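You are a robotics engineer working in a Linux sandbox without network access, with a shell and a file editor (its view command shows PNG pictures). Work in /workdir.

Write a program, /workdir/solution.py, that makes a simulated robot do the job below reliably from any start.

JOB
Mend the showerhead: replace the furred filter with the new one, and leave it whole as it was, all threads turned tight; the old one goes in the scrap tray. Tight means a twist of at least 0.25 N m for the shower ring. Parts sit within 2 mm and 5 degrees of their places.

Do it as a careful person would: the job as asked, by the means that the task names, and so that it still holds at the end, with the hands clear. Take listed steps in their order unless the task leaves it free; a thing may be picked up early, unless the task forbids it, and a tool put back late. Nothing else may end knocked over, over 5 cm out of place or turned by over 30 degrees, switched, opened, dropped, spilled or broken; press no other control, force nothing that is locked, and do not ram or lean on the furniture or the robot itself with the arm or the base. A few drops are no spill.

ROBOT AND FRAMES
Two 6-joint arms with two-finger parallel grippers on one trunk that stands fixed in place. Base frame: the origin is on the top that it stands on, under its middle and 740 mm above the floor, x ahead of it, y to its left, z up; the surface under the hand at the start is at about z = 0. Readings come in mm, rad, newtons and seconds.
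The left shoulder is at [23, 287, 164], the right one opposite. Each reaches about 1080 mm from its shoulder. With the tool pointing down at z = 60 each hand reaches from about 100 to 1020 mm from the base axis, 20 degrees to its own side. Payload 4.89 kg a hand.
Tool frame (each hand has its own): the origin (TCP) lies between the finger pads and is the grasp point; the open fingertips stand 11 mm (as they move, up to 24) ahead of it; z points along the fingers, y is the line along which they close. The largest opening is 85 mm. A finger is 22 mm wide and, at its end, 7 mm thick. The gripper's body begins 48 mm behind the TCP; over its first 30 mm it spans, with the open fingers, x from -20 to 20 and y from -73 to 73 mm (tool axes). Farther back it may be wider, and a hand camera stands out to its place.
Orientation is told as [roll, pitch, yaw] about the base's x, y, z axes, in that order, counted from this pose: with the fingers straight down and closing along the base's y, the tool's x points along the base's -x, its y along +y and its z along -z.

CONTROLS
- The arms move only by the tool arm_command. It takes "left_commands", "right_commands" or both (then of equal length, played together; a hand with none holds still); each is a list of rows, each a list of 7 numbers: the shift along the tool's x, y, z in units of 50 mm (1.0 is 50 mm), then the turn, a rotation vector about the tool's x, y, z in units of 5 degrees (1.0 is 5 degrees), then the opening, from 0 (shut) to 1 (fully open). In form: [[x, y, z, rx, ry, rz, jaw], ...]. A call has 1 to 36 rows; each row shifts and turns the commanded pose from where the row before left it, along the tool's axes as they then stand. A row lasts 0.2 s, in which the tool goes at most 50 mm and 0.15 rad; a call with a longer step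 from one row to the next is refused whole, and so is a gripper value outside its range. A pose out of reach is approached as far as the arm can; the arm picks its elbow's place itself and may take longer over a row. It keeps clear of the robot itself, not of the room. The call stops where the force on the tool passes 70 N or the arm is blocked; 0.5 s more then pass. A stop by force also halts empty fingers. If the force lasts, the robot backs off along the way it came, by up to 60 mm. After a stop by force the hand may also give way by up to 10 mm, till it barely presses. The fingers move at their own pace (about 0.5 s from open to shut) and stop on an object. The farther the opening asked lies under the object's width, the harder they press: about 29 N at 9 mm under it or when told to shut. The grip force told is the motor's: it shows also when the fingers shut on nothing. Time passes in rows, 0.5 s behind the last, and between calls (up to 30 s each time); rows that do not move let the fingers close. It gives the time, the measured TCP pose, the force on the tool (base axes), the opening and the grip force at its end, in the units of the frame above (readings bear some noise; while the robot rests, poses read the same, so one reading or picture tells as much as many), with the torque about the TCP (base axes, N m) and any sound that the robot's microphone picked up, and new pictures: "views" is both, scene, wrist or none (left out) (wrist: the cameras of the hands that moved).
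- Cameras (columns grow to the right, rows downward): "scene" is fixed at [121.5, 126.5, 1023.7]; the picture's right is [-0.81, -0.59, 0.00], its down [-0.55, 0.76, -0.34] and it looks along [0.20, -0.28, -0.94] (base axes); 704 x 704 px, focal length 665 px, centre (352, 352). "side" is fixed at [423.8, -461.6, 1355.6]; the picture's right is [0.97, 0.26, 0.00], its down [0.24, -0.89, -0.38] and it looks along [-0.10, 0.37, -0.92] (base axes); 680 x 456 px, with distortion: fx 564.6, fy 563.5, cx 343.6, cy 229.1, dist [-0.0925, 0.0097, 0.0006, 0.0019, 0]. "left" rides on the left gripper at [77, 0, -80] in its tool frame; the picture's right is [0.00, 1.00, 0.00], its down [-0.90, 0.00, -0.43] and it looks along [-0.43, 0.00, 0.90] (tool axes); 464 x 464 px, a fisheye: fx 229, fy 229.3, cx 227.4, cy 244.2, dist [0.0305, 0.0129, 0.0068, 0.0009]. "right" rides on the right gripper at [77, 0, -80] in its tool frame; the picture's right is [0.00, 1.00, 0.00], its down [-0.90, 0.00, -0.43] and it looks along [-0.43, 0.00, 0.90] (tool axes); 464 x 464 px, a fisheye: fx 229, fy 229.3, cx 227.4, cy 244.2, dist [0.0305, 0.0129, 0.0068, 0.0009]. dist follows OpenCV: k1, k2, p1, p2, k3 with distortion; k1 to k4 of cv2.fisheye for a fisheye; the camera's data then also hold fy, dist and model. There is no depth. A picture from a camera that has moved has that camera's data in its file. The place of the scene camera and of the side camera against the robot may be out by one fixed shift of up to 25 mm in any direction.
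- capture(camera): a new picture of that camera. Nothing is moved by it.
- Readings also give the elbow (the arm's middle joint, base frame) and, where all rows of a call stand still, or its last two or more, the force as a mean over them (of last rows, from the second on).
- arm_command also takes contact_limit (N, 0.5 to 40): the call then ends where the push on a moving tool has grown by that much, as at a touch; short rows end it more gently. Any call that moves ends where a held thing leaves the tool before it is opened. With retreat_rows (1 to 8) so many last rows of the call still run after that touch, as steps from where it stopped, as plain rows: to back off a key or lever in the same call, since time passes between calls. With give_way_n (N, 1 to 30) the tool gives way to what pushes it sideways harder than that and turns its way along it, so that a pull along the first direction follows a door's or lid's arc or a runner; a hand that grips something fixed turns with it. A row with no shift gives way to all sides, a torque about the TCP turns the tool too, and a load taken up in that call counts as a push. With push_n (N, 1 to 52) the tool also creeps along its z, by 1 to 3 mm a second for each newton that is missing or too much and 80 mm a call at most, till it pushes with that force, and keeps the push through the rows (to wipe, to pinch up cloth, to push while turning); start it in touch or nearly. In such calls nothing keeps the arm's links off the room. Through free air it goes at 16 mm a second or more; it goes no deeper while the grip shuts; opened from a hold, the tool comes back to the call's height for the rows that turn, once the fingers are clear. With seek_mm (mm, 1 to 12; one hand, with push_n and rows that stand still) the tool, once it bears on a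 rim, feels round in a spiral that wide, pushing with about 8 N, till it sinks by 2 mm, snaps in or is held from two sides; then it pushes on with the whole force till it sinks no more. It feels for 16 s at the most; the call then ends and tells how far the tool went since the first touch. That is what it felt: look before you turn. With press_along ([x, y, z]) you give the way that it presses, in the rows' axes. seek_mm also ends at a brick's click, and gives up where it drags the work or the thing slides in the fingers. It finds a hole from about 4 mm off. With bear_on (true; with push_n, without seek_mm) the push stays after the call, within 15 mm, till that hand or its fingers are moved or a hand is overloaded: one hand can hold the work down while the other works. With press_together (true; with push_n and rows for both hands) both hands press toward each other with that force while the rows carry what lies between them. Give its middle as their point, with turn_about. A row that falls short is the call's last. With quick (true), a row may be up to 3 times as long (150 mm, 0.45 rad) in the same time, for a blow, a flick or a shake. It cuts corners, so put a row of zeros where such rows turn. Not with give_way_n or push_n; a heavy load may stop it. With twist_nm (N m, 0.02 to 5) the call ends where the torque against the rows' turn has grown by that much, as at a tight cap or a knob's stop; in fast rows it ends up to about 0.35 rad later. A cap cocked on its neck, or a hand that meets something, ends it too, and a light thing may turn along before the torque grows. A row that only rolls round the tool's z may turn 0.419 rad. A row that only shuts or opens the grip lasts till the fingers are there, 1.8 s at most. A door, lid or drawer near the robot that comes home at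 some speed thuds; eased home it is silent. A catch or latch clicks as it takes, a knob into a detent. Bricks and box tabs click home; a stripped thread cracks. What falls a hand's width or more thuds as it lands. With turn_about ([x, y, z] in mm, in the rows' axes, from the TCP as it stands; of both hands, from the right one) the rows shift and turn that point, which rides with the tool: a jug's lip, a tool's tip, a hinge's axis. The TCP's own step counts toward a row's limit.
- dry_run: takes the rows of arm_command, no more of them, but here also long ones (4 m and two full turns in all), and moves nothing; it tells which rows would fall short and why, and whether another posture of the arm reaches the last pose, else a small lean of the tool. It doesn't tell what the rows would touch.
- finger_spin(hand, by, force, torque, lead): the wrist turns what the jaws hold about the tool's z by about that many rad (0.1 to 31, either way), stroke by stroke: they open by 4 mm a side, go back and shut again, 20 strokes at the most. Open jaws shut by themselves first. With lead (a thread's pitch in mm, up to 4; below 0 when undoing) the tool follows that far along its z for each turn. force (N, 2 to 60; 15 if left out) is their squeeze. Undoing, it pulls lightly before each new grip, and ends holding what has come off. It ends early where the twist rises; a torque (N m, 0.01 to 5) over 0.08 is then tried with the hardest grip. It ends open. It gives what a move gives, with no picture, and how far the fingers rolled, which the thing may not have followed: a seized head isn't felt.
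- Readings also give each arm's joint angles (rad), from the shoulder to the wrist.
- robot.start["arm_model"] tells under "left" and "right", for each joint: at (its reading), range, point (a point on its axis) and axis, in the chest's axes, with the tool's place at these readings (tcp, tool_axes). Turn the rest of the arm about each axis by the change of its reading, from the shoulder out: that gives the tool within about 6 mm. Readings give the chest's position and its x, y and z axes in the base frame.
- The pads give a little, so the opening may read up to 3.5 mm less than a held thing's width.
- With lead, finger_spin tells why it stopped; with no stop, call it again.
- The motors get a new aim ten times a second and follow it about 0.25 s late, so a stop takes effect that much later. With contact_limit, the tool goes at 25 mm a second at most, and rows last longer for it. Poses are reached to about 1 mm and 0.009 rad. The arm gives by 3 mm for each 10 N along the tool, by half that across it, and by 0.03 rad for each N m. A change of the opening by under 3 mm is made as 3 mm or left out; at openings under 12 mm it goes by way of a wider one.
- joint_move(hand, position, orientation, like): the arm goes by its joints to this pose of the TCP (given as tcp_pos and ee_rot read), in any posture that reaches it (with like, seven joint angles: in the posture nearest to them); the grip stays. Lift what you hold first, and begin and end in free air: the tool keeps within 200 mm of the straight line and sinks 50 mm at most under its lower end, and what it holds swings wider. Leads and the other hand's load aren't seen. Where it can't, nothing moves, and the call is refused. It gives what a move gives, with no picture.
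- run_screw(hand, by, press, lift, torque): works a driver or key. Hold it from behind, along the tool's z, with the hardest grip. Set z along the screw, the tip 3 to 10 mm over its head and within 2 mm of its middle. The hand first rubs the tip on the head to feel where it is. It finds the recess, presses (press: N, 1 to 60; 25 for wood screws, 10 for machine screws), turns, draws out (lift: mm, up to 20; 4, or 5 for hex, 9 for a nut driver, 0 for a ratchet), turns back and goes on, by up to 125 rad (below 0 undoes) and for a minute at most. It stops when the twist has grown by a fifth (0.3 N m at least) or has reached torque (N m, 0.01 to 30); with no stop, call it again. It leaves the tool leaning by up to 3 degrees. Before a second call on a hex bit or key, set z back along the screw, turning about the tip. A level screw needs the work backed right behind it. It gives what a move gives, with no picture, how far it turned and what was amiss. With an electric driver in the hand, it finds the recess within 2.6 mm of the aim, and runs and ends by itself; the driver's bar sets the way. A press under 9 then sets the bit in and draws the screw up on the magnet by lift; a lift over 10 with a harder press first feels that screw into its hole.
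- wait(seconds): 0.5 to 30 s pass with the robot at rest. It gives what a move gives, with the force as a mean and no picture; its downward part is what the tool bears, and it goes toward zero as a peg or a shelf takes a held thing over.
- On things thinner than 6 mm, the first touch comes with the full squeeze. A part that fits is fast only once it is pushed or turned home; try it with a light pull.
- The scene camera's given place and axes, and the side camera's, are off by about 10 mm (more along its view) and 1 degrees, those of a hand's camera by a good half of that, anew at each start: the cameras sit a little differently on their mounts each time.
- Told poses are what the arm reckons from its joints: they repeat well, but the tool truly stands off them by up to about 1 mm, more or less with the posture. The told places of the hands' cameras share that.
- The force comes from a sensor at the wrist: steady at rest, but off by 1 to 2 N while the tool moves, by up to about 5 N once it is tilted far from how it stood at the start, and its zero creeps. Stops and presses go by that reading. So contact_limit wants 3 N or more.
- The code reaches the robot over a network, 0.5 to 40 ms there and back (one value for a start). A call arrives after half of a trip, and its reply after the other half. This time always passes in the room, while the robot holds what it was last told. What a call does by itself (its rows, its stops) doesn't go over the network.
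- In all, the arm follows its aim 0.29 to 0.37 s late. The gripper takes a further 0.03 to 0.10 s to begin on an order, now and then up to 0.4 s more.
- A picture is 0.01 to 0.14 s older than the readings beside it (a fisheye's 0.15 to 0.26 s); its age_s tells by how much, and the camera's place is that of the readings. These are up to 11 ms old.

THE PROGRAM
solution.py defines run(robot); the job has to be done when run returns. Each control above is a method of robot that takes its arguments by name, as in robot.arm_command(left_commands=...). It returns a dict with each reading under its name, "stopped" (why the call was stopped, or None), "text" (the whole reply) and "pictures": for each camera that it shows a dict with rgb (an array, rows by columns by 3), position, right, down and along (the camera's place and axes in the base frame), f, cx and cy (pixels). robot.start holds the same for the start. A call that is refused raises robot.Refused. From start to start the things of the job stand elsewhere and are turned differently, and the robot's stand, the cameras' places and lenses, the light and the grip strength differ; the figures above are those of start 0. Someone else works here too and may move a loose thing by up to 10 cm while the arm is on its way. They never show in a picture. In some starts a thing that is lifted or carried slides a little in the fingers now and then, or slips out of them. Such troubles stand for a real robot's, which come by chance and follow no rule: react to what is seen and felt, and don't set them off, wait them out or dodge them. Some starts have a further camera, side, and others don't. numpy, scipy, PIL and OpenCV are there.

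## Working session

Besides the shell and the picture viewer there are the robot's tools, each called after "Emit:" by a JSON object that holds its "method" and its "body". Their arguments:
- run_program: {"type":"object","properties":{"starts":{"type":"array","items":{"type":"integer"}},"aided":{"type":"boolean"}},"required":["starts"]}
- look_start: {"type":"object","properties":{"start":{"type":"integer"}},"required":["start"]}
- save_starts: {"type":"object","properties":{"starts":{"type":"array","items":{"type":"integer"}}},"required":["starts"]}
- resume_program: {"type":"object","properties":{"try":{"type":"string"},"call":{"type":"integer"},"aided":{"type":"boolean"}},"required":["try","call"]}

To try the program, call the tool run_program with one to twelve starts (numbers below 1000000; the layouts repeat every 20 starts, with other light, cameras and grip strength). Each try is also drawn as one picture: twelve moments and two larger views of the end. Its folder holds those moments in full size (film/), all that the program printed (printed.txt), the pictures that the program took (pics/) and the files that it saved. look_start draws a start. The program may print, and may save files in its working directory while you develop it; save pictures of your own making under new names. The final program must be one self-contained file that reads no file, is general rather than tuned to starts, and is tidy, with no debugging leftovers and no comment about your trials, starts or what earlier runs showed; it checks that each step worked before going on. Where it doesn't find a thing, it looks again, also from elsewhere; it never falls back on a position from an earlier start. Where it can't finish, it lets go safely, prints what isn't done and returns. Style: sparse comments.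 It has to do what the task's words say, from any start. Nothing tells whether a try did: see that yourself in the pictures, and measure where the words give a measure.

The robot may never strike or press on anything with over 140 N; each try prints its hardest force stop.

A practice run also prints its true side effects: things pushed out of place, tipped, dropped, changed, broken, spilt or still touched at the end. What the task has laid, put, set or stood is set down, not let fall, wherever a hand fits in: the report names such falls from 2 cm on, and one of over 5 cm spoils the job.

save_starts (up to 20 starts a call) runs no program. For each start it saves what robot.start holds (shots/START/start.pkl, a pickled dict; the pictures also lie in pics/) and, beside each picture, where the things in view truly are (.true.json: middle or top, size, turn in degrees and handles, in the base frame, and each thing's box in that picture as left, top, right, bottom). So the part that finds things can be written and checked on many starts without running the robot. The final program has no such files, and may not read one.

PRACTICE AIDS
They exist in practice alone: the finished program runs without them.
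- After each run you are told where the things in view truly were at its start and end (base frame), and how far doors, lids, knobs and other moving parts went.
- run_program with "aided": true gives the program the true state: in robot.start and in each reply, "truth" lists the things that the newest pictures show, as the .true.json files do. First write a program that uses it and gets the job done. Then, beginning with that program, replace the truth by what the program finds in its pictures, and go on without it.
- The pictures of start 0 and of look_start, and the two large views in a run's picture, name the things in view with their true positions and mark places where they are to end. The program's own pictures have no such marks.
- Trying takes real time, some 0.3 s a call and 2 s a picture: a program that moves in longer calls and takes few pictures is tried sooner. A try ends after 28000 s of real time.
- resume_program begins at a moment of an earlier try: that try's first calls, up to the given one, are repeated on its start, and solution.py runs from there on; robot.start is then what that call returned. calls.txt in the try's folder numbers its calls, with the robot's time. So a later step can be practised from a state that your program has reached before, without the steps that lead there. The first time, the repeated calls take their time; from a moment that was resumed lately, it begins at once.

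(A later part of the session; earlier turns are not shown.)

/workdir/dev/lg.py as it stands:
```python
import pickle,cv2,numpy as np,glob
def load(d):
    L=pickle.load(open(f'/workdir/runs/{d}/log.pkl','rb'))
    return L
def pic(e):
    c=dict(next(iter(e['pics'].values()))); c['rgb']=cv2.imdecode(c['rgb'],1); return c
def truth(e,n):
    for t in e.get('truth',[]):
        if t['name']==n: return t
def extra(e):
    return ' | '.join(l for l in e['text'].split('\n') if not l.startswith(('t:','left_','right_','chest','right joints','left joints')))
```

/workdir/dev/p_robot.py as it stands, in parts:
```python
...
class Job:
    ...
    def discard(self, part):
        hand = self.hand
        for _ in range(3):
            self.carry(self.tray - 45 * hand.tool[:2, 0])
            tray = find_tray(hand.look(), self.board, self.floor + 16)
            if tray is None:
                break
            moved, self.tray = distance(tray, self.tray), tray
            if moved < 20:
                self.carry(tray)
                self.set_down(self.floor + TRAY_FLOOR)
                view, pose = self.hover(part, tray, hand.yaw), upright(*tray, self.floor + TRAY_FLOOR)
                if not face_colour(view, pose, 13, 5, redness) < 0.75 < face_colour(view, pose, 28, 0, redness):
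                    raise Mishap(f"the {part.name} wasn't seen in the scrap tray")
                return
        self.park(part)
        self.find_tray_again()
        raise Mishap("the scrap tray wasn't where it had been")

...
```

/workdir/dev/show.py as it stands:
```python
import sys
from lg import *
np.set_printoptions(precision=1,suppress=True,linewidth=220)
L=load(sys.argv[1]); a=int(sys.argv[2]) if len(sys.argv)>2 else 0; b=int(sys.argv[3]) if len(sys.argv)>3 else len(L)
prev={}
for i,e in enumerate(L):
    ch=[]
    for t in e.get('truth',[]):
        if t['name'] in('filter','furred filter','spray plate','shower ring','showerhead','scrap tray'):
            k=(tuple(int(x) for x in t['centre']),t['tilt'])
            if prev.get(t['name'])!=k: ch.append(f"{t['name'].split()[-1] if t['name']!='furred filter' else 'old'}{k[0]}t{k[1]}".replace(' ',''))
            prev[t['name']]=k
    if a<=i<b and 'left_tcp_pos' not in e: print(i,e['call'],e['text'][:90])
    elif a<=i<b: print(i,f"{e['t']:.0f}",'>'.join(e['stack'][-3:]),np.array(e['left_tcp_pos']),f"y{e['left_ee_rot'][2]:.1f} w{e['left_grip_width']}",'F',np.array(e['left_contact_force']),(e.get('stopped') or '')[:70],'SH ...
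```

Emit:
{"method": "run_program", "body": {"starts": [60,62,63,65,66,67,69,70,73,74,75,76], "aided": true}}

```text
start 60: the program ran to its end; ended at 427 s after 171 calls; force stops 0; side effects: none; picture: runs/018_start60/film.png
truly, at the start (base frame, mm): filter middle [233.0, -166.0, 21.0], turned 171.0 degrees; spray plate middle [300.0, -80.0, 55.0], turned -90.0 degrees; shower ring middle [300.0, -80.0, 50.0], turned -90.0 degrees; scrap top [380.0, 190.0, 16.0], turned -90.0 degrees; showerhead leaflet middle [631.0, -12.0, 133.0], turned -92.0 degrees; scrap tray middle [380.0, 190.0, 23.0], turned -90.0 degrees; blue work board middle [350.0, -50.0, 16.0], turned -90.0 degrees; showerhead middle [300.0, -4.0, 32.0], turned -90.0 degrees
truly, at the end (base frame, mm): filter middle [300.0, -79.0, 43.0], turned 169.0 degrees; spray plate middle [300.0, -80.0, 55.0], turned -84.0 degrees; shower ring middle [300.0, -79.0, 50.0], turned 105.0 degrees; furred filter middle [381.0, 190.0, 25.0], turned -89.0 degrees; scrap top [380.0, 190.0, 16.0], turned -90.0 degrees; showerhead middle [300.0, -3.0, 32.0], turned -90.0 degrees; blue work board middle [350.0, -50.0, 16.0], turned -90.0 degrees; scrap tray middle [380.0, 190.0, 23.0], turned -90.0 degrees; showerhead leaflet middle [631.0, -12.0, 133.0], turned -92.0 degrees
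Trying again: the hand didn't get where it was sent.
The showerhead is mended.

start 62: the program ran to its end; ended at 366 s after 159 calls; force stops 0; side effects: none; picture: runs/018_start62/film.png
truly, at the start (base frame, mm): filter middle [234.0, -257.0, 21.0], turned 60.0 degrees; spray plate middle [300.0, -80.0, 55.0], turned -90.0 degrees; shower ring middle [300.0, -80.0, 50.0], turned -90.0 degrees; scrap top [380.0, 190.0, 16.0], turned -90.0 degrees; showerhead leaflet middle [638.0, -30.0, 133.0], turned -89.0 degrees; scrap tray middle [380.0, 190.0, 23.0], turned -90.0 degrees; blue work board middle [350.0, -50.0, 16.0], turned -90.0 degrees; showerhead middle [300.0, -4.0, 32.0], turned -90.0 degrees
truly, at the end (base frame, mm): filter middle [299.0, -80.0, 43.0], turned 60.0 degrees; spray plate middle [300.0, -80.0, 55.0], turned -90.0 degrees; shower ring middle [300.0, -80.0, 50.0], turned -3.0 degrees; furred filter middle [381.0, 191.0, 25.0], turned -90.0 degrees; scrap top [380.0, 190.0, 16.0], turned -90.0 degrees; showerhead middle [300.0, -3.0, 32.0], turned -90.0 degrees; blue work board middle [350.0, -50.0, 16.0], turned -90.0 degrees; scrap tray middle [380.0, 190.0, 23.0], turned -90.0 degrees; showerhead leaflet middle [638.0, -30.0, 133.0], turned -89.0 degrees
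truly, parts that move: letter flap of flat 7 turns from 0 (shut) to 80 (open) degrees: -0 at the start, -0 to -0 on the way, -0 at the end; letter box door of flat 5 turns from 0 (shut) to 88 (open) degrees: 0 at the start, 0 to 0 on the way, 0 at the end; letter box door of flat 7 turns from 0 (shut) to 88 (open) degrees: 0 at the start, 0 to 0 on the way, 0 at the end
The showerhead is mended.

start 63: the program ran to its end; ended at 155 s after 85 calls; force stops 0; side effects: none; picture: runs/018_start63/film.png
truly, at the start (base frame, mm): filter middle [209.0, -208.0, 21.0], turned -89.0 degrees; spray plate middle [300.0, -80.0, 55.0], turned -90.0 degrees; shower ring middle [300.0, -80.0, 50.0], turned -90.0 degrees; scrap top [380.0, 190.0, 16.0], turned -90.0 degrees; showerhead leaflet middle [629.0, -25.0, 133.0], turned -89.0 degrees; scrap tray middle [380.0, 190.0, 23.0], turned -90.0 degrees; blue work board middle [350.0, -50.0, 16.0], turned -90.0 degrees; showerhead middle [300.0, -4.0, 32.0], turned -90.0 degrees
truly, at the end (base frame, mm): filter middle [209.0, -208.0, 21.0], turned -89.0 degrees; spray plate middle [300.0, -80.0, 55.0], turned -90.0 degrees; shower ring middle [300.0, -80.0, 50.0], turned -90.0 degrees; scrap top [380.0, 190.0, 16.0], turned -90.0 degrees; showerhead middle [300.0, -4.0, 32.0], turned -90.0 degrees; blue work board middle [350.0, -50.0, 16.0], turned -90.0 degrees; scrap tray middle [380.0, 190.0, 23.0], turned -90.0 degrees; showerhead leaflet middle [629.0, -25.0, 133.0], turned -89.0 degrees
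Stopped: the showerhead, the new filter and the scrap tray weren't all found. Not done: find the parts, take the ring off, take the spray plate out, scrap the furred filter, fit the new filter, fit the spray plate, screw the ring on tight, slide the head back to its place.

start 65: the program ran to its end; ended at 391 s after 174 calls; force stops 0; side effects: none; picture: runs/018_start65/film.png
truly, at the start (base frame, mm): filter middle [205.0, -185.0, 21.0], turned -36.0 degrees; spray plate middle [300.0, -80.0, 55.0], turned -90.0 degrees; shower ring middle [300.0, -80.0, 50.0], turned -90.0 degrees; scrap top [380.0, 190.0, 16.0], turned -90.0 degrees; showerhead leaflet middle [636.0, -8.0, 133.0], turned -92.0 degrees; scrap tray middle [380.0, 190.0, 23.0], turned -90.0 degrees
truly, at the end (base frame, mm): filter middle [300.0, -81.0, 43.0], turned -36.0 degrees; spray plate middle [299.0, -80.0, 55.0], turned -82.0 degrees; shower ring middle [299.0, -80.0, 50.0], turned 31.0 degrees; furred filter middle [382.0, 189.0, 25.0], turned -90.0 degrees; scrap top [380.0, 190.0, 16.0], turned -90.0 degrees; showerhead middle [300.0, -4.0, 32.0], turned -90.0 degrees; blue work board middle [350.0, -50.0, 16.0], turned -90.0 degrees; scrap tray middle [380.0, 190.0, 23.0], turned -90.0 degrees; showerhead leaflet middle [636.0, -8.0, 133.0], turned -92.0 degrees
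Trying again: the furred filter wasn't seen in the scrap tray.
The showerhead is mended.

start 66: the program ran to its end; ended at 372 s after 176 calls; force stops 0; side effects: none; picture: runs/018_start66/film.png
truly, at the start (base frame, mm): filter middle [280.0, -184.0, 21.0], turned -56.0 degrees; spray plate middle [300.0, -80.0, 55.0], turned -90.0 degrees; shower ring middle [300.0, -80.0, 50.0], turned -90.0 degrees; scrap top [380.0, 190.0, 16.0], turned -90.0 degrees; showerhead leaflet middle [645.0, -7.0, 133.0], turned -90.0 degrees; scrap tray middle [380.0, 190.0, 23.0], turned -90.0 degrees; showerhead middle [300.0, -4.0, 32.0], turned -90.0 degrees; blue work board middle [350.0, -50.0, 16.0], turned -90.0 degrees; letter flap of flat 7 middle [262.0, -646.0, 300.0], turned to -0.0 degrees (shut 0.0, open 80.0); letter box door of flat 5 middle [262.0, -646.0, 392.0], turned to 0.0 degrees (shut 0.0, open 88.0); letter box door of flat 7 middle [262.0, -646.0, 267.0], turned to 0.0 degrees (shut 0.0, open 88.0); letter flap of flat 5 middle [262.0, -646.0, 425.0], turned to -0.0 degrees (shut 0.0, open 80.0)
truly, at the end (base frame, mm): filter middle [299.0, -80.0, 43.0], turned -56.0 degrees; spray plate middle [300.0, -80.0, 55.0], turned -90.0 degrees; shower ring middle [299.0, -80.0, 50.0], turned 21.0 degrees; furred filter middle [382.0, 190.0, 25.0], turned -80.0 degrees; scrap top [380.0, 190.0, 16.0], turned -90.0 degrees; showerhead middle [299.0, -3.0, 32.0], turned -90.0 degrees; blue work board middle [350.0, -50.0, 16.0], turned -90.0 degrees; scrap tray middle [380.0, 190.0, 23.0], turned -90.0 degrees; showerhead leaflet middle [645.0, -7.0, 133.0], turned -90.0 degrees
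truly, parts that move: letter flap of flat 7 turns from 0 (shut) to 80 (open) degrees: -0 at the start, -0 to -0 on the way, -0 at the end; letter box door of flat 5 turns from 0 (shut) to 88 (open) degrees: 0 at the start, 0 to 0 on the way, 0 at the end; letter box door of flat 7 turns from 0 (shut) to 88 (open) degrees: 0 at the start, 0 to 0 on the way, 0 at the end; letter flap of flat 5 turns from 0 (shut) to 80 (open) degrees: -0 at the start, -0 to -0 on the way, -0 at the end
Trying again: the furred filter wasn't seen in the scrap tray.
The showerhead is mended.

start 67: the program ran to its end; ended at 409 s after 210 calls; force stops 0; side effects: none; picture: runs/018_start67/film.png
truly, at the start (base frame, mm): filter middle [225.0, -40.0, 21.0], turned 161.0 degrees; spray plate middle [300.0, -80.0, 55.0], turned -90.0 degrees; shower ring middle [300.0, -80.0, 50.0], turned -90.0 degrees; scrap top [380.0, 190.0, 16.0], turned -90.0 degrees; showerhead leaflet middle [631.0, 4.0, 133.0], turned -92.0 degrees; scrap tray middle [380.0, 190.0, 23.0], turned -90.0 degrees; blue work board middle [350.0, -50.0, 16.0], turned -90.0 degrees; showerhead middle [300.0, -4.0, 32.0], turned -90.0 degrees
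truly, at the end (base frame, mm): filter middle [225.0, -40.0, 21.0], turned 161.0 degrees; spray plate middle [406.0, 15.0, 21.0], turned -90.0 degrees; shower ring middle [352.0, -205.0, 20.0], turned 9.0 degrees; furred filter middle [424.0, -133.0, 21.0], turned -91.0 degrees; scrap top [380.0, 190.0, 16.0], turned -90.0 degrees; showerhead middle [300.0, -3.0, 32.0], turned -90.0 degrees; blue work board middle [350.0, -50.0, 16.0], turned -90.0 degrees; scrap tray middle [380.0, 190.0, 23.0], turned -90.0 degrees; showerhead leaflet middle [631.0, 4.0, 133.0], turned -92.0 degrees
truly, parts that move: letter box door of flat 7 turns from 0 (shut) to 88 (open) degrees: 0 at the start, 0 to 0 on the way, 0 at the end
Trying again: the scrap tray wasn't where it had been.
Trying again: the furred filter wasn't caught.
Trying again: the scrap tray wasn't where it had been.
Trying again: the scrap tray wasn't where it had been.
Trying again: the scrap tray wasn't where it had been.
Trying again: the scrap tray wasn't where it had been.
Trying again: the scrap tray wasn't where it had been.
Trying again: the scrap tray wasn't where it had been.
Stopped: the furred filter couldn't be handled. Not done: scrap the furred filter, fit the new filter, fit the spray plate, screw the ring on tight, slide the head back to its place.

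start 69: the program ran to its end; ended at 394 s after 174 calls; force stops 0; side effects: none; picture: runs/018_start69/film.png
truly, at the start (base frame, mm): filter middle [218.0, -96.0, 21.0], turned 123.0 degrees; spray plate middle [300.0, -30.0, 55.0], turned -90.0 degrees; shower ring middle [300.0, -30.0, 50.0], turned -90.0 degrees; scrap top [380.0, 240.0, 16.0], turned -90.0 degrees; scrap tray middle [380.0, 240.0, 23.0], turned -90.0 degrees; showerhead leaflet middle [636.0, 25.0, 133.0], turned -89.0 degrees; letter box door of flat 7 middle [262.0, -596.0, 267.0], turned to 0.0 degrees (shut 0.0, open 88.0); letter flap of flat 7 middle [262.0, -596.0, 300.0], turned to -0.0 degrees (shut 0.0, open 80.0); blue work board middle [350.0, 0.0, 16.0], turned -90.0 degrees; showerhead middle [300.0, 46.0, 32.0], turned -90.0 degrees
truly, at the end (base frame, mm): filter middle [299.0, -30.0, 43.0], turned 122.0 degrees; spray plate middle [299.0, -30.0, 55.0], turned -95.0 degrees; shower ring middle [299.0, -30.0, 50.0], turned 26.0 degrees; furred filter middle [381.0, 240.0, 25.0], turned -90.0 degrees; scrap top [380.0, 240.0, 16.0], turned -90.0 degrees; showerhead middle [299.0, 47.0, 32.0], turned -90.0 degrees; blue work board middle [350.0, 0.0, 16.0], turned -90.0 degrees; scrap tray middle [380.0, 240.0, 23.0], turned -90.0 degrees; showerhead leaflet middle [636.0, 25.0, 133.0], turned -89.0 degrees
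truly, parts that move: letter box door of flat 7 turns from 0 (shut) to 88 (open) degrees: 0 at the start, 0 to 0 on the way, 0 at the end; letter flap of flat 7 turns from 0 (shut) to 80 (open) degrees: -0 at the start, -0 to -0 on the way, -0 at the end; letter box door of flat 5 turns from 0 (shut) to 88 (open) degrees: 0 at the start, 0 to 0 on the way, 0 at the end; letter flap of flat 5 turns from 0 (shut) to 80 (open) degrees: -0 at the start, -0 to -0 on the way, -0 at the end; letter box lock of flat 7 turns from 0 (shut) to 90 (open) degrees: 0 at the start, 0 to 0 on the way, 0 at the end
The showerhead is mended.

start 70: the program ran to its end; ended at 375 s after 156 calls; force stops 0; side effects: none; picture: runs/018_start70/film.png
truly, at the start (base frame, mm): filter middle [273.0, -189.0, 21.0], turned 142.0 degrees; spray plate middle [300.0, -80.0, 55.0], turned -90.0 degrees; shower ring middle [300.0, -80.0, 50.0], turned -90.0 degrees; scrap top [380.0, 190.0, 16.0], turned -90.0 degrees; showerhead leaflet middle [634.0, -77.0, 133.0], turned -91.0 degrees; scrap tray middle [380.0, 190.0, 23.0], turned -90.0 degrees; blue work board middle [350.0, -50.0, 16.0], turned -90.0 degrees; showerhead middle [300.0, -4.0, 32.0], turned -90.0 degrees; letter box door of flat 5 middle [262.0, -646.0, 392.0], turned to 0.0 degrees (shut 0.0, open 88.0); letter flap of flat 5 middle [262.0, -646.0, 425.0], turned to -0.0 degrees (shut 0.0, open 80.0); letter flap of flat 7 middle [262.0, -646.0, 300.0], turned to -0.0 degrees (shut 0.0, open 80.0); letter box door of flat 7 middle [262.0, -646.0, 267.0], turned to 0.0 degrees (shut 0.0, open 88.0)
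truly, at the end (base frame, mm): filter middle [300.0, -79.0, 43.0], turned 143.0 degrees; spray plate middle [299.0, -79.0, 55.0], turned -90.0 degrees; shower ring middle [300.0, -80.0, 50.0], turned 13.0 degrees; furred filter middle [381.0, 190.0, 25.0], turned -90.0 degrees; scrap top [380.0, 190.0, 16.0], turned -90.0 degrees; showerhead middle [300.0, -3.0, 32.0], turned -90.0 degrees; blue work board middle [350.0, -50.0, 16.0], turned -90.0 degrees; scrap tray middle [380.0, 190.0, 23.0], turned -90.0 degrees; showerhead leaflet middle [634.0, -77.0, 133.0], turned -91.0 degrees
truly, parts that move: letter box door of flat 5 turns from 0 (shut) to 88 (open) degrees: 0 at the start, 0 to 0 on the way, 0 at the end; letter flap of flat 5 turns from 0 (shut) to 80 (open) degrees: -0 at the start, -0 to -0 on the way, -0 at the end; letter flap of flat 7 turns from 0 (shut) to 80 (open) degrees: -0 at the start, -0 to -0 on the way, -0 at the end; letter box door of flat 7 turns from 0 (shut) to 88 (open) degrees: 0 at the start, 0 to 0 on the way, 0 at the end; letter box lock of flat 5 turns from 0 (shut) to 90 (open) degrees: 0 at the start, 0 to 0 on the way, 0 at the end
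The showerhead is mended.

start 73: the program ran to its end; ended at 317 s after 180 calls; force stops 0; side effects: none; picture: runs/018_start73/film.png
truly, at the start (base frame, mm): filter middle [225.0, -128.0, 21.0], turned -13.0 degrees; spray plate middle [300.0, -80.0, 55.0], turned -90.0 degrees; shower ring middle [300.0, -80.0, 50.0], turned -90.0 degrees; scrap top [380.0, 190.0, 16.0], turned -90.0 degrees; showerhead leaflet middle [642.0, -64.0, 133.0], turned -92.0 degrees; scrap tray middle [380.0, 190.0, 23.0], turned -90.0 degrees; blue work board middle [350.0, -50.0, 16.0], turned -90.0 degrees; showerhead middle [300.0, -4.0, 32.0], turned -90.0 degrees
truly, at the end (base frame, mm): filter middle [251.0, -178.0, 21.0], turned -13.0 degrees; spray plate middle [409.0, -36.0, 21.0], turned -90.0 degrees; shower ring middle [325.0, -205.0, 20.0], turned 9.0 degrees; furred filter middle [382.0, 190.0, 25.0], turned -90.0 degrees; scrap top [380.0, 190.0, 16.0], turned -90.0 degrees; showerhead middle [299.0, -3.0, 32.0], turned -90.0 degrees; blue work board middle [350.0, -50.0, 16.0], turned -90.0 degrees; scrap tray middle [380.0, 190.0, 23.0], turned -90.0 degrees; showerhead leaflet middle [642.0, -64.0, 133.0], turned -92.0 degrees
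truly, parts that move: letter flap of flat 7 turns from 0 (shut) to 80 (open) degrees: -0 at the start, -0 to -0 on the way, -0 at the end; letter box door of flat 7 turns from 0 (shut) to 88 (open) degrees: 0 at the start, 0 to 0 on the way, 0 at the end
Trying again: the scrap tray wasn't where it had been.
Trying again: the furred filter wasn't seen in the scrap tray.
Stopped: the furred filter wasn't found. Not done: scrap the furred filter, fit the new filter, fit the spray plate, screw the ring on tight, slide the head back to its place.

start 74: the program ran to its end; ended at 453 s after 220 calls; force stops 0; side effects: none; picture: runs/018_start74/film.png
truly, at the start (base frame, mm): filter middle [196.0, -265.0, 21.0], turned -51.0 degrees; spray plate middle [300.0, -80.0, 55.0], turned -90.0 degrees; shower ring middle [300.0, -80.0, 50.0], turned -90.0 degrees; scrap top [380.0, 190.0, 16.0], turned -90.0 degrees; showerhead leaflet middle [631.0, -36.0, 133.0], turned -91.0 degrees; scrap tray middle [380.0, 190.0, 23.0], turned -90.0 degrees; letter box door of flat 7 middle [262.0, -646.0, 267.0], turned to 0.0 degrees (shut 0.0, open 88.0); letter flap of flat 7 middle [262.0, -646.0, 300.0], turned to -0.0 degrees (shut 0.0, open 80.0); blue work board middle [350.0, -50.0, 16.0], turned -90.0 degrees; showerhead middle [300.0, -4.0, 32.0], turned -90.0 degrees; letter box door of flat 5 middle [262.0, -646.0, 392.0], turned to 0.0 degrees (shut 0.0, open 88.0); letter flap of flat 5 middle [262.0, -646.0, 425.0], turned to -0.0 degrees (shut 0.0, open 80.0)
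truly, at the end (base frame, mm): filter middle [299.0, -79.0, 43.0], turned -54.0 degrees; spray plate middle [300.0, -80.0, 55.0], turned -90.0 degrees; shower ring middle [299.0, -80.0, 50.0], turned 27.0 degrees; furred filter middle [380.0, 189.0, 25.0], turned -90.0 degrees; scrap top [380.0, 190.0, 16.0], turned -90.0 degrees; showerhead middle [299.0, -3.0, 32.0], turned -90.0 degrees; blue work board middle [350.0, -50.0, 16.0], turned -90.0 degrees; showerhead leaflet middle [631.0, -36.0, 133.0], turned -91.0 degrees; scrap tray middle [380.0, 190.0, 23.0], turned -90.0 degrees
truly, parts that move: letter box door of flat 7 turns from 0 (shut) to 88 (open) degrees: 0 at the start, 0 to 0 on the way, 0 at the end; letter flap of flat 7 turns from 0 (shut) to 80 (open) degrees: -0 at the start, -0 to -0 on the way, -0 at the end; letter box door of flat 5 turns from 0 (shut) to 88 (open) degrees: 0 at the start, 0 to 0 on the way, 0 at the end; letter flap of flat 5 turns from 0 (shut) to 80 (open) degrees: -0 at the start, -0 to -0 on the way, -0 at the end
Trying again: the hand didn't get where it was sent.
Trying again: the shower ring didn't go in.
Trying again: the hand didn't get where it was sent.
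The showerhead is mended.

start 75: the program ran to its end; ended at 373 s after 170 calls; force stops 0; side effects: none; picture: runs/018_start75/film.png
truly, at the start (base frame, mm): filter middle [253.0, -167.0, 21.0], turned -99.0 degrees; spray plate middle [300.0, -80.0, 55.0], turned -90.0 degrees; shower ring middle [300.0, -80.0, 50.0], turned -90.0 degrees; scrap top [380.0, 190.0, 16.0], turned -90.0 degrees; showerhead leaflet middle [625.0, -85.0, 133.0], turned -90.0 degrees; scrap tray middle [380.0, 190.0, 23.0], turned -90.0 degrees; blue work board middle [350.0, -50.0, 16.0], turned -90.0 degrees; showerhead middle [300.0, -4.0, 32.0], turned -90.0 degrees
truly, at the end (base frame, mm): filter middle [299.0, -80.0, 43.0], turned -100.0 degrees; spray plate middle [300.0, -80.0, 55.0], turned -90.0 degrees; shower ring middle [300.0, -80.0, 50.0], turned -5.0 degrees; furred filter middle [382.0, 190.0, 25.0], turned -90.0 degrees; scrap top [380.0, 190.0, 16.0], turned -90.0 degrees; showerhead middle [300.0, -4.0, 32.0], turned -90.0 degrees; blue work board middle [350.0, -50.0, 16.0], turned -90.0 degrees; showerhead leaflet middle [625.0, -85.0, 133.0], turned -90.0 degrees; scrap tray middle [380.0, 190.0, 23.0], turned -90.0 degrees
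Trying again: the furred filter wasn't seen in the scrap tray.
The showerhead is mended.

start 76: the program ran to its end; ended at 374 s after 172 calls; force stops 0; side effects: none; picture: runs/018_start76/film.png
truly, at the start (base frame, mm): filter middle [269.0, -172.0, 21.0], turned -17.0 degrees; spray plate middle [300.0, -80.0, 55.0], turned -90.0 degrees; shower ring middle [300.0, -80.0, 50.0], turned -90.0 degrees; scrap top [380.0, 190.0, 16.0], turned -90.0 degrees; showerhead leaflet middle [628.0, -129.0, 133.0], turned -91.0 degrees; scrap tray middle [380.0, 190.0, 23.0], turned -90.0 degrees; blue work board middle [350.0, -50.0, 16.0], turned -90.0 degrees; showerhead middle [300.0, -4.0, 32.0], turned -90.0 degrees
truly, at the end (base frame, mm): filter middle [299.0, -79.0, 43.0], turned -17.0 degrees; spray plate middle [299.0, -79.0, 55.0], turned -90.0 degrees; shower ring middle [299.0, -79.0, 50.0], turned 29.0 degrees; furred filter middle [382.0, 191.0, 25.0], turned -90.0 degrees; scrap top [380.0, 190.0, 16.0], turned -90.0 degrees; showerhead middle [300.0, -3.0, 32.0], turned -91.0 degrees; blue work board middle [350.0, -50.0, 16.0], turned -90.0 degrees; showerhead leaflet middle [628.0, -129.0, 133.0], turned -91.0 degrees; scrap tray middle [380.0, 190.0, 23.0], turned -90.0 degrees
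The showerhead is mended.
```

```bash
cd /workdir/dev; cp prog.py v3.py; python3 replay.py 018_start63 0 40 v3 | cut -c1-200; python3 show.py 018_start63 4 26 | cut -c1-170; cat pics.py
```

```text
   6 survey find_discs  [[ 306.1  -80.7]
 [ 297.1   63.3]
 [ 297.1  -16.2]
 [ 499.6 -316.2]]
   6 survey find_tray  [386.35 196.8 ]
   6 survey find_green  [[ 211.48 -210.95]]
   8 measure_head fit WHOLE_HEAD (array([300.52, -78.15,  64.08,   0.  ,   0.  ]), 0.87)
   22 measure_head calibrate  (array([301.2 , -80.44,  52.  ,   0.  ,   0.  ]), 0.26)
   24 measure_head fit WHOLE_HEAD (array([294.85,  68.16,  42.27,   0.  ,   0.  ]), 0.38)
   26 survey find_discs  [[296.8  45.3]
 [305.8 -77.7]
 [298.3 -31.2]
 [196.3 190.8]]
   26 survey find_green  [[ 210.46 -207.86]]
   28 measure_head fit WHOLE_HEAD (array([294.27,  67.02,  42.95,   0.  ,   0.  ]), 0.4)
   30 measure_head fit WHOLE_HEAD (array([300.75, -78.15,  63.57,   0.  ,   0.  ]), 0.87)
4 10 survey>rise [548.  121.7 309.9] y0.0 w85.2 F [-0.2 -0.5 -0.1]    
5 13 survey>overview>move [299.5  -0.2 299.8] y0.0 w85.2 F [ 0.2 -0.4  0.3]    
6 14 survey>overview>look [299.9  -0.1 300. ] y0.0 w85.2 F [ 0.3 -0.4  0.2]    
7 16 survey>measure_head>move [305.3 -80.7 189. ] y0.0 w85.2 F [0.2 0.3 0.4]    
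8 16 survey>measure_head>look [305.3 -80.4 189.5] y0.0 w85.2 F [0.2 0.3 0.4]    
9 18 survey>measure_head>move [377.7 -78.4 105.2] y0.0 w85.2 F [-0.1 -0.4  0.3]    
10 19 survey>measure_head>look [377.6 -78.3 105.1] y0.0 w85.2 F [-0.2 -0.4  0.2]    
11 22 survey>measure_head>move [300.8 -77.9 105. ] y1.6 w85.2 F [ 0.6 -0.4  0.4]    
12 23 survey>measure_head>look [300.9 -77.9 104.9] y1.6 w85.2 F [ 0.4 -0.5  0.6]    
13 26 survey>measure_head>move [300.8 -77.9 104.8] y-0.0 w85.2 F [ 0.4 -0.3 -0.4]    
14 27 survey>measure_head>look [300.9 -77.9 104.8] y-0.0 w85.2 F [ 0.6 -0.3 -0.2]    
15 30 survey>measure_head>move [301.  -77.6 105.4] y-1.6 w85.2 F [ 0.8 -0.5 -0.1]    
16 31 survey>measure_head>look [301.1 -77.6 105.4] y-1.6 w85.2 F [ 0.7  0.  -0.1]    
17 32 survey>measure_head>move [ 300.7 -155.7  104.4] y-1.6 w85.2 F [-0.3 -0.1  0.7]    
18 33 survey>measure_head>look [ 300.9 -155.4  104.6] y-1.6 w85.2 F [-0.1 -0.1  0.7]    
19 36 survey>measure_head>move [299.9 -78.1 105. ] y-3.1 w85.2 F [ 0.5 -0.7  0.6]    
20 37 survey>measure_head>look [299.8 -78.3 104.8] y-3.1 w85.2 F [ 0.6 -0.8  0.4]    
21 38 survey>measure_head>move [300.4 -78.4 190.1] y3.1 w85.2 F [-0.2 -0.3  0.1]    
22 39 survey>measure_head>look [300.5 -78.5 189.8] y3.1 w85.2 F [-0.1 -0.3  0.2]    
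23 45 survey>measure_head>move [297.   63.2 189.9] y0.0 w85.2 F [ 0.  -0.3 -0.3]    
24 46 survey>measure_head>look [297.   63.2 190. ] y-0.0 w85.2 F [-0.2 -0.2  0. ]    
25 49 survey>overview>move [ 320.7 -169.6  280.3] y-0.0 w85.2 F [ 0.4  0.2 -0.1]    
import sys
from lg import *
from PIL import Image
L=load(sys.argv[1]); ims=[]
for i in map(int,sys.argv[2:]):
    im=pic(L[i])['rgb'].copy(); cv2.putText(im,f"{i} {L[i]['stack'][-2]}",(5,20),0,0.6,(255,255,0),2); ims.append(im)
c=min(3,len(ims)); ims+=[ims[0]*0]*(-len(ims)%c)
Image.fromarray(np.vstack([np.hstack(ims[i:i+c]) for i in range(0,len(ims),c)])).save('/tmp/a.png')
```

```bash
cd /workdir/dev; for s in 60 74; do python3 - $s <<'EOF'
import sys
from lg import *
L=load('018_start'+sys.argv[1])
for i,e in enumerate(L):
    if 'let_go' in e['stack'] and 'let_go' not in L[i-1]['stack'] or (e.get('stopped') and 'move' in e['stack']) or 'out of reach' in e.get('text',''):
        print(sys.argv[1],i,e['stack'][-3:],e.get('left_tcp_pos'),e.get('left_ee_rot'),e.get('stopped'), [l for l in e['text'].split('\n') if 'reach' in l])
EOF
done
```

```text
60 32 ['park', 'carry', 'move'] [298.7, -79.9, 91.3] [0.0, -0.004, 1.742] stopped in row 3 (left hand): the held thing left the tool; the commanded pose is now the measured one []
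60 33 ['let_go', 'release', 'fingers'] [298.7, -79.9, 91.3] [0.0, -0.004, 1.742] None []
74 98 ['insert', 'carry', 'move'] [269.4, -189.3, 93.1] [0.002, 0.002, 0.0] stopped in row 6 (left hand): the held thing left the tool; the commanded pose is now the measured one []
74 99 ['let_go', 'release', 'fingers'] [269.4, -189.2, 93.1] [0.002, 0.0, 0.0] None []
74 168 ['park', 'carry', 'move'] [301.1, -81.6, 98.4] [0.004, 0.004, -0.005] None []
74 184 ['insert', 'carry', 'move'] [365.8, -202.1, 61.2] [0.0, 0.004, -0.529] stopped in row 5 (left hand): the held thing left the tool; the commanded pose is now the measured one []
74 185 ['let_go', 'release', 'fingers'] [365.7, -202.1, 61.3] [0.0, 0.004, -0.529] None []
```

```bash
cd /workdir/dev; python3 show.py 018_start60 30 46 | cut -c1-220; echo; python3 show.py 018_start74 95 112 | cut -c1-220; echo; python3 show.py 018_start74 152 192 | cut -c1-220
```

```text
30 55 unscrew>reach_round_ring>lower [299.2 -80.6  64.6] y0.0 w75.6 F [0.4 0.1 0.1]    
31 116 pick>unscrew>spin [298.8 -80.1  73.9] y1.7 w58.0 F [ 0.  -0.2 -0.4] it has come off its thread and is still held   plate(300,-79,55)t0 ring(299,-79,59)t0 showerhead(300,-3,32)t0
32 118 park>carry>move [298.7 -79.9  91.3] y1.7 w47.2 F [-0.2  0.4 -0.1] stopped in row 3 (left hand): the held thing left the tool; the comman   plate(299,-79,55)t0 ring(300,-79,54)t0
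33 120 let_go>release>fingers [298.7 -79.9  91.3] y1.7 w51.2 F [ 0.3  0.2 -0.2]    
34 121 let_go>release>rise [298.7 -79.7 104.7] y1.7 w51.2 F [-0.2  0.  -0.1]    
35 dry_run every row is in reach
36 124 examine>hover>move [298.4 -79.7 105. ] y0.0 w76.0 F [-0.1  0.3  0.3]    
37 125 examine>hover>look [298.4 -79.7 105. ] y0.0 w76.0 F [-0.1  0.3  0.3]    
38 126 unscrew>reach_round_ring>move [299.7 -80.8 104.7] y-0.0 w76.0 F [-0.3 -0.1  0.4]    
39 127 reach_round_ring>settle>move [299.5 -80.5  84.8] y-0.0 w76.0 F [0.  0.4 0.6]    
40 129 unscrew>reach_round_ring>lower [299.9 -80.2  64.6] y-0.0 w76.0 F [0.2 0.  0.8]    
41 177 pick>unscrew>spin [300.5 -79.2  71.5] y1.7 w56.4 F [ 0.   0.5 -0.2] it has come off its thread and is still held   plate(301,-79,55)t0 ring(301,-79,59)t0
42 178 park>carry>move [300.2 -79.4  91.2] y1.7 w56.4 F [ 0.1  0.3 -0.3]    ring(301,-79,79)t0
43 180 park>carry>move [ 330.4 -145.6   91.2] y1.7 w56.4 F [-0.3  0.8  0.4]    ring(331,-146,79)t1
44 181 park>carry>move [ 330.3 -145.5   71.6] y1.7 w56.4 F [-0.1  0.   0.6]    ring(331,-146,59)t0
45 182 park>carry>move [ 349.9 -187.4   71.7] y1.7 w56.4 F [-0.4  0.2 -0.4]    ring(350,-188,59)t0

95 212 bring>pick>lower [ 195.6 -265.7   47.2] y0.0 w30.4 F [-0.6 -0.4  0.7]    
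96 214 pick>clasp>fingers [ 195.6 -265.7   47.2] y0.0 w12.0 F [-0.3 -0.4  1.1]    filter(196,-266,21)t0
97 216 insert>carry>move [ 195.5 -265.8   93.3] y0.0 w12.0 F [-0.9  0.3 -1.5]    filter(196,-266,67)t0
98 218 insert>carry>move [ 269.4 -189.3   93.1] y0.0 w0.0 F [-0.6  0.2 -0.1] stopped in row 6 (left hand): the held thing left the tool; the comman   filter(241,-217,21)t0
99 219 let_go>release>fingers [ 269.4 -189.2   93.1] y0.0 w26.0 F [-0.5  0.2  0.2]    
100 220 let_go>release>rise [ 269.5 -188.5  105.3] y0.0 w26.0 F [-0.2 -0.2 -1.1]    
101 dry_run every row is in reach
102 221 examine>hover>move [ 269.5 -189.6  105.4] y0.0 w30.0 F [-0.4 -0.1 -1.2]    
103 222 examine>hover>look [ 269.5 -189.6  105.5] y0.0 w30.0 F [-0.1 -0.1 -1.3]    
104 225 locate>overview>move [299.    1.  298.6] y0.0 w85.3 F [-1.  -0.2 -1.1]    
105 226 locate>overview>look [299.1   0.7 298.5] y0.0 w85.3 F [-0.7 -0.2 -0.8]    
106 dry_run every row is in reach
107 228 examine>hover>move [ 241.  -217.5  105. ] y0.0 w30.4 F [-0.4  0.1 -0.6]    
108 229 examine>hover>look [ 241.1 -217.3  105.4] y0.0 w30.4 F [-0.1  0.3 -0.2]    
109 dry_run every row is in reach
110 230 bring>pick>move [ 241.1 -217.3  105.4] y0.0 w30.4 F [-0.2  0.1 -0.5]    
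111 232 pick>settle>move [ 240.6 -217.7   68. ] y0.0 w30.4 F [-1.3  0.6  0.5]    

152 292 examine>hover>move [ 367.1 -201.5  104.6] y-0.5 w75.6 F [-1.  -0.1 -0.6]    
153 293 examine>hover>look [ 367.  -201.1  104.6] y-0.5 w75.6 F [-0.7  0.1 -0.5]    
154 dry_run every row is in reach
155 295 bring>pick>move [ 366.6 -200.7  104.2] y-0.0 w75.6 F [-0.8  0.6 -0.8]    
156 296 pick>settle>move [ 367.7 -202.3   54.7] y-0.0 w75.6 F [-1.4 -0.2 -0.2]    
157 297 pick>settle>move [ 367.4 -202.2   54.2] y-0.0 w75.6 F [-1.  -0.2 -0.4]    
158 300 bring>pick>lower [ 367.6 -201.1   34.6] y-0.0 w75.6 F [-0.9  0.  -0.4]    
159 302 pick>clasp>fingers [ 367.5 -201.1   34.9] y-0.0 w56.7 F [-2.3  0.3  0.7]    
160 304 insert>carry>move [ 367.1 -201.2   72.4] y-0.0 w56.7 F [-1.2  0.2 -1.7]    ring(368,-201,57)t1
161 305 insert>carry>move [372.2 -82.4  72.6] y-0.0 w56.7 F [-0.9 -0.5 -1.1]    ring(372,-82,57)t0
162 306 screw_on>insert>look [372.1 -82.6  72.5] y-0.0 w56.7 F [-0.5 -0.5 -0.4]    
163 308 insert>carry>move [372.  -82.1  92. ] y-0.0 w56.7 F [-1.3  0.2 -0.7]    ring(372,-82,77)t1
164 309 insert>carry>move [300.8 -81.6  92.1] y-0.0 w56.7 F [-0.9 -0.3 -1.4]    ring(301,-81,77)t0
165 310 feel_for_thread>settle>move [300.6 -80.7  92.2] y-0.0 w56.1 F [-0.5  0.4 -0.8]    ring(301,-80,76)t0
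166 311 feel_for_thread>settle>move [300.7 -80.8  92.1] y-0.0 w56.1 F [-0.4  0.  -0.8]    ring(301,-80,74)t1
167 314 insert>feel_for_thread>lower [301.3 -81.7  77.9] y-0.0 w56.1 F [-1.   0.   0.2] stopped in row 15 (left hand): the force on the tool changed by as muc   ring(301,-81,60)t0
168 315 park>carry>move [301.1 -81.6  98.4] y-0.0 w56.1 F [-0.8 -0.4 -1.4]    ring(301,-81,80)t0
169 317 park>carry>move [ 335.1 -143.6   98.2] y-0.0 w56.1 F [-0.5  0.5 -1.5]    ring(335,-143,80)t0
170 318 park>carry>move [ 335.3 -143.9   79.5] y-0.0 w56.1 F [-1.1 -0.2 -0.5]    ring(335,-144,61)t0
171 320 park>carry>move [ 366.3 -201.7   78.9] y-0.0 w56.1 F [-0.8 -0.3 -0.6]    ring(366,-201,58)t0
172 322 park>set_down>lower [ 366.3 -201.6   49.2] y-0.0 w56.1 F [-1.   0.5 -0.9]    ring(366,-201,28)t0
173 324 park>set_down>lower [ 366.1 -201.5   40.9] y-0.0 w56.1 F [-0.4 -0.4  0.1] stopped in row 7 (left hand): the force on the tool changed by as much   ring(366,-201,20)t0
174 325 set_down>release>fingers [ 366.1 -201.5   40.9] y-0.0 w71.2 F [-0.4  0.  -0.4]    
175 328 set_down>release>rise [ 366.6 -201.4  104.2] y-0.0 w71.6 F [-1.   0.1 -1.2]    
176 dry_run every row is in reach
177 330 examine>hover>move [ 365.6 -201.7  105.8] y-0.5 w75.6 F [-0.8 -0.2 -1.1]    
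178 331 examine>hover>look [ 365.9 -201.6  105.2] y-0.5 w75.6 F [-0.4  0.  -0.8]    
179 dry_run every row is in reach
180 332 bring>pick>move [ 365.9 -201.6  105.2] y-0.5 w75.6 F [-0.9  0.  -1. ]    
181 333 pick>settle>move [ 366.1 -202.1   54.6] y-0.5 w75.2 F [-1.  -0.4 -0.5]    
182 336 bring>pick>lower [ 365.9 -202.    33.5] y-0.5 w75.2 F [-1.2 -0.2 -0.2]    
183 338 pick>clasp>fingers [ 365.8 -202.    33.8] y-0.5 w56.1 F [-1.6  0.5  0.6]    
184 339 insert>carry>move [ 365.8 -202.1   61.2] y-0.5 w45.6 F [-0.9 -0.3 -1.2] stopped in row 5 (left hand): the held thing left the tool; the comman   
185 341 let_go>release>fingers [ 365.7 -202.1   61.3] y-0.5 w71.6 F [-0.6 -0.3 -1. ]    
186 343 let_go>release>rise [ 365.7 -201.9  105.3] y-0.5 w71.6 F [-1.2  0.  -1.1]    
187 dry_run every row is in reach
188 344 examine>hover>move [ 365.6 -201.9  105.3] y-0.5 w75.6 F [-0.8  0.1 -1.4]    
189 345 examine>hover>look [ 365.6 -201.9  105.3] y-0.5 w75.6 F [-1.3 -0.4 -1.2]    
190 dry_run every row is in reach
191 346 bring>pick>move [ 365.9 -201.8  105.2] y-0.5 w75.6 F [-1.1 -0.5 -0.5]    
```

```bash
cd /workdir/dev; python3 pics.py 018_start63 8 10 12 14 16 20
```

```text
(no output)
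```

View /tmp/a.png

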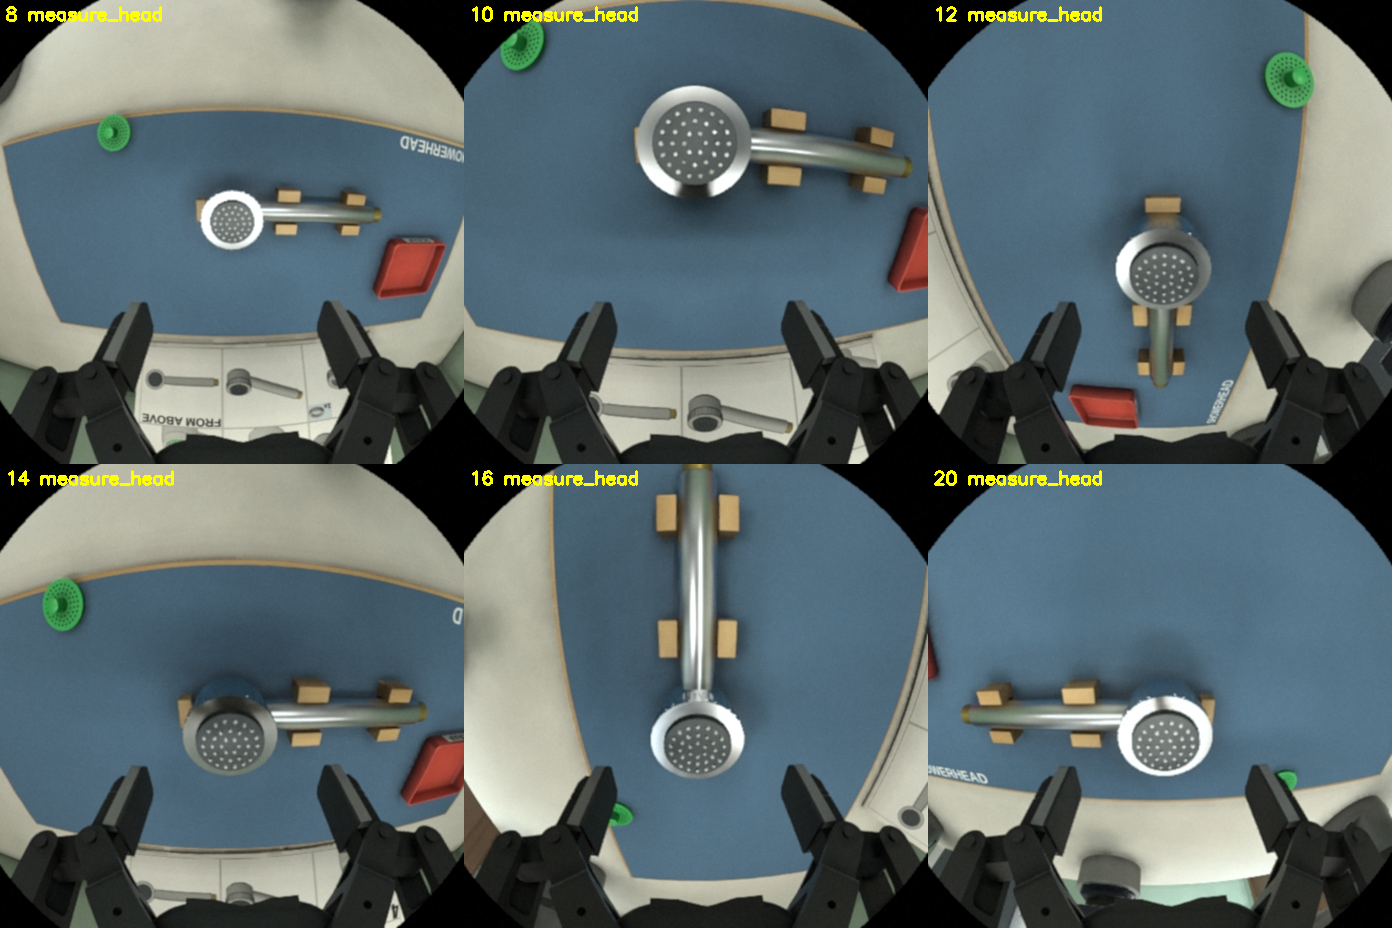

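```bash
cd /workdir/dev; python3 - <<'EOF'
from lg import *
from PIL import Image
ims=[]
for s,n in ((67,1),(73,3),(65,2)):
    L=load(f'018_start{s}')
    idx=[i for i,e in enumerate(L) if 'discard' in e['stack'] and e['pics'] and 'find_tray_again' not in e['stack']][:n]
    for i in idx:
        im=pic(L[i])['rgb'].copy(); cv2.putText(im,f"{s}:{i} {L[i]['stack'][-2]}",(5,20),0,0.6,(255,255,0),2); ims.append(im)
Image.fromarray(np.vstack([np.hstack(ims[i:i+3]) for i in range(0,6,3)])).save('/tmp/a.png')
EOF
python3 replay.py 018_start73 66 140 v3 | grep -v "^ \[" | cut -c1-150 | head -60
```

```text
   67 discard find_tray  None
   75 find_tray_again find_tray  [381.99 190.41]
Trying again: the scrap tray wasn't where it had been.
   78 examine fit FILTER (array([ 410.75, -149.23,   11.8 ,    0.  ,    0.  ]), 0.69)
   78 looks_like face_colour  -0.320936918258667
   78 looks_like face_colour  -0.07196354866027832
   87 discard find_tray  [381.48 189.95]
   94 discard face_colour  0.06586861610412598
   94 discard face_colour  0.7099380493164062
Trying again: the furred filter wasn't seen in the scrap tray.
   97 examine fit FILTER (array([383.43, 189.3 ,  11.8 ,   0.  ,   0.  ]), 0.74)
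   97 candidates find_discs  [[300.63  68.32]
   99 candidates find_discs  [[ 412.73  -36.6 ]
   102 examine fit FILTER (array([383.31, 188.63,  11.8 ,   0.  ,   0.  ]), 0.7)
   102 candidates find_discs  [[300.52  69.21]
   105 examine fit FILTER (array([309.17,  63.12,  11.8 ,   0.  ,   0.  ]), 0.41)
   105 candidates find_discs  [[ 413.99  -37.27]
   109 examine fit_leaning FILTER (array([309.97,  62.98,  14.28,   0.78,  -0.07]), 0.48)
   109 looks_like face_colour  -0.14140057563781738
   112 sight_head fit OPEN_HEAD (array([299.44, -80.04,  51.8 ,   0.  ,   0.  ]), 0.78)
   112 looks_like face_colour  -0.002955913543701172
   112 candidates find_discs  [[ 240.92 -396.69]
   115 examine fit_leaning FILTER (array([299.47, -80.  ,  47.05,  -0.01,  -0.  ]), 0.52)
   115 looks_like face_colour  0.029565811157226562
   117 candidates find_discs  [[ 412.62  -34.6 ]
   120 examine fit FILTER (array([383.48, 188.64,  11.8 ,   0.  ,   0.  ]), 0.75)
   120 candidates find_discs  [[301.62  68.42]
   133 sight_head fit OPEN_HEAD (array([299.37, -79.91,  51.8 ,   0.  ,   0.  ]), 0.79)
   133 looks_like face_colour  -0.003833293914794922
   133 candidates find_discs  [[ 240.12 -397.09]
   136 examine fit_leaning FILTER (array([290.26, -79.75,  53.09,   0.01,  -0.7 ]), 0.53)
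   136 looks_like face_colour  -3.123283386230469e-05
   138 candidates find_discs  [[ 412.42  -39.4 ]
```

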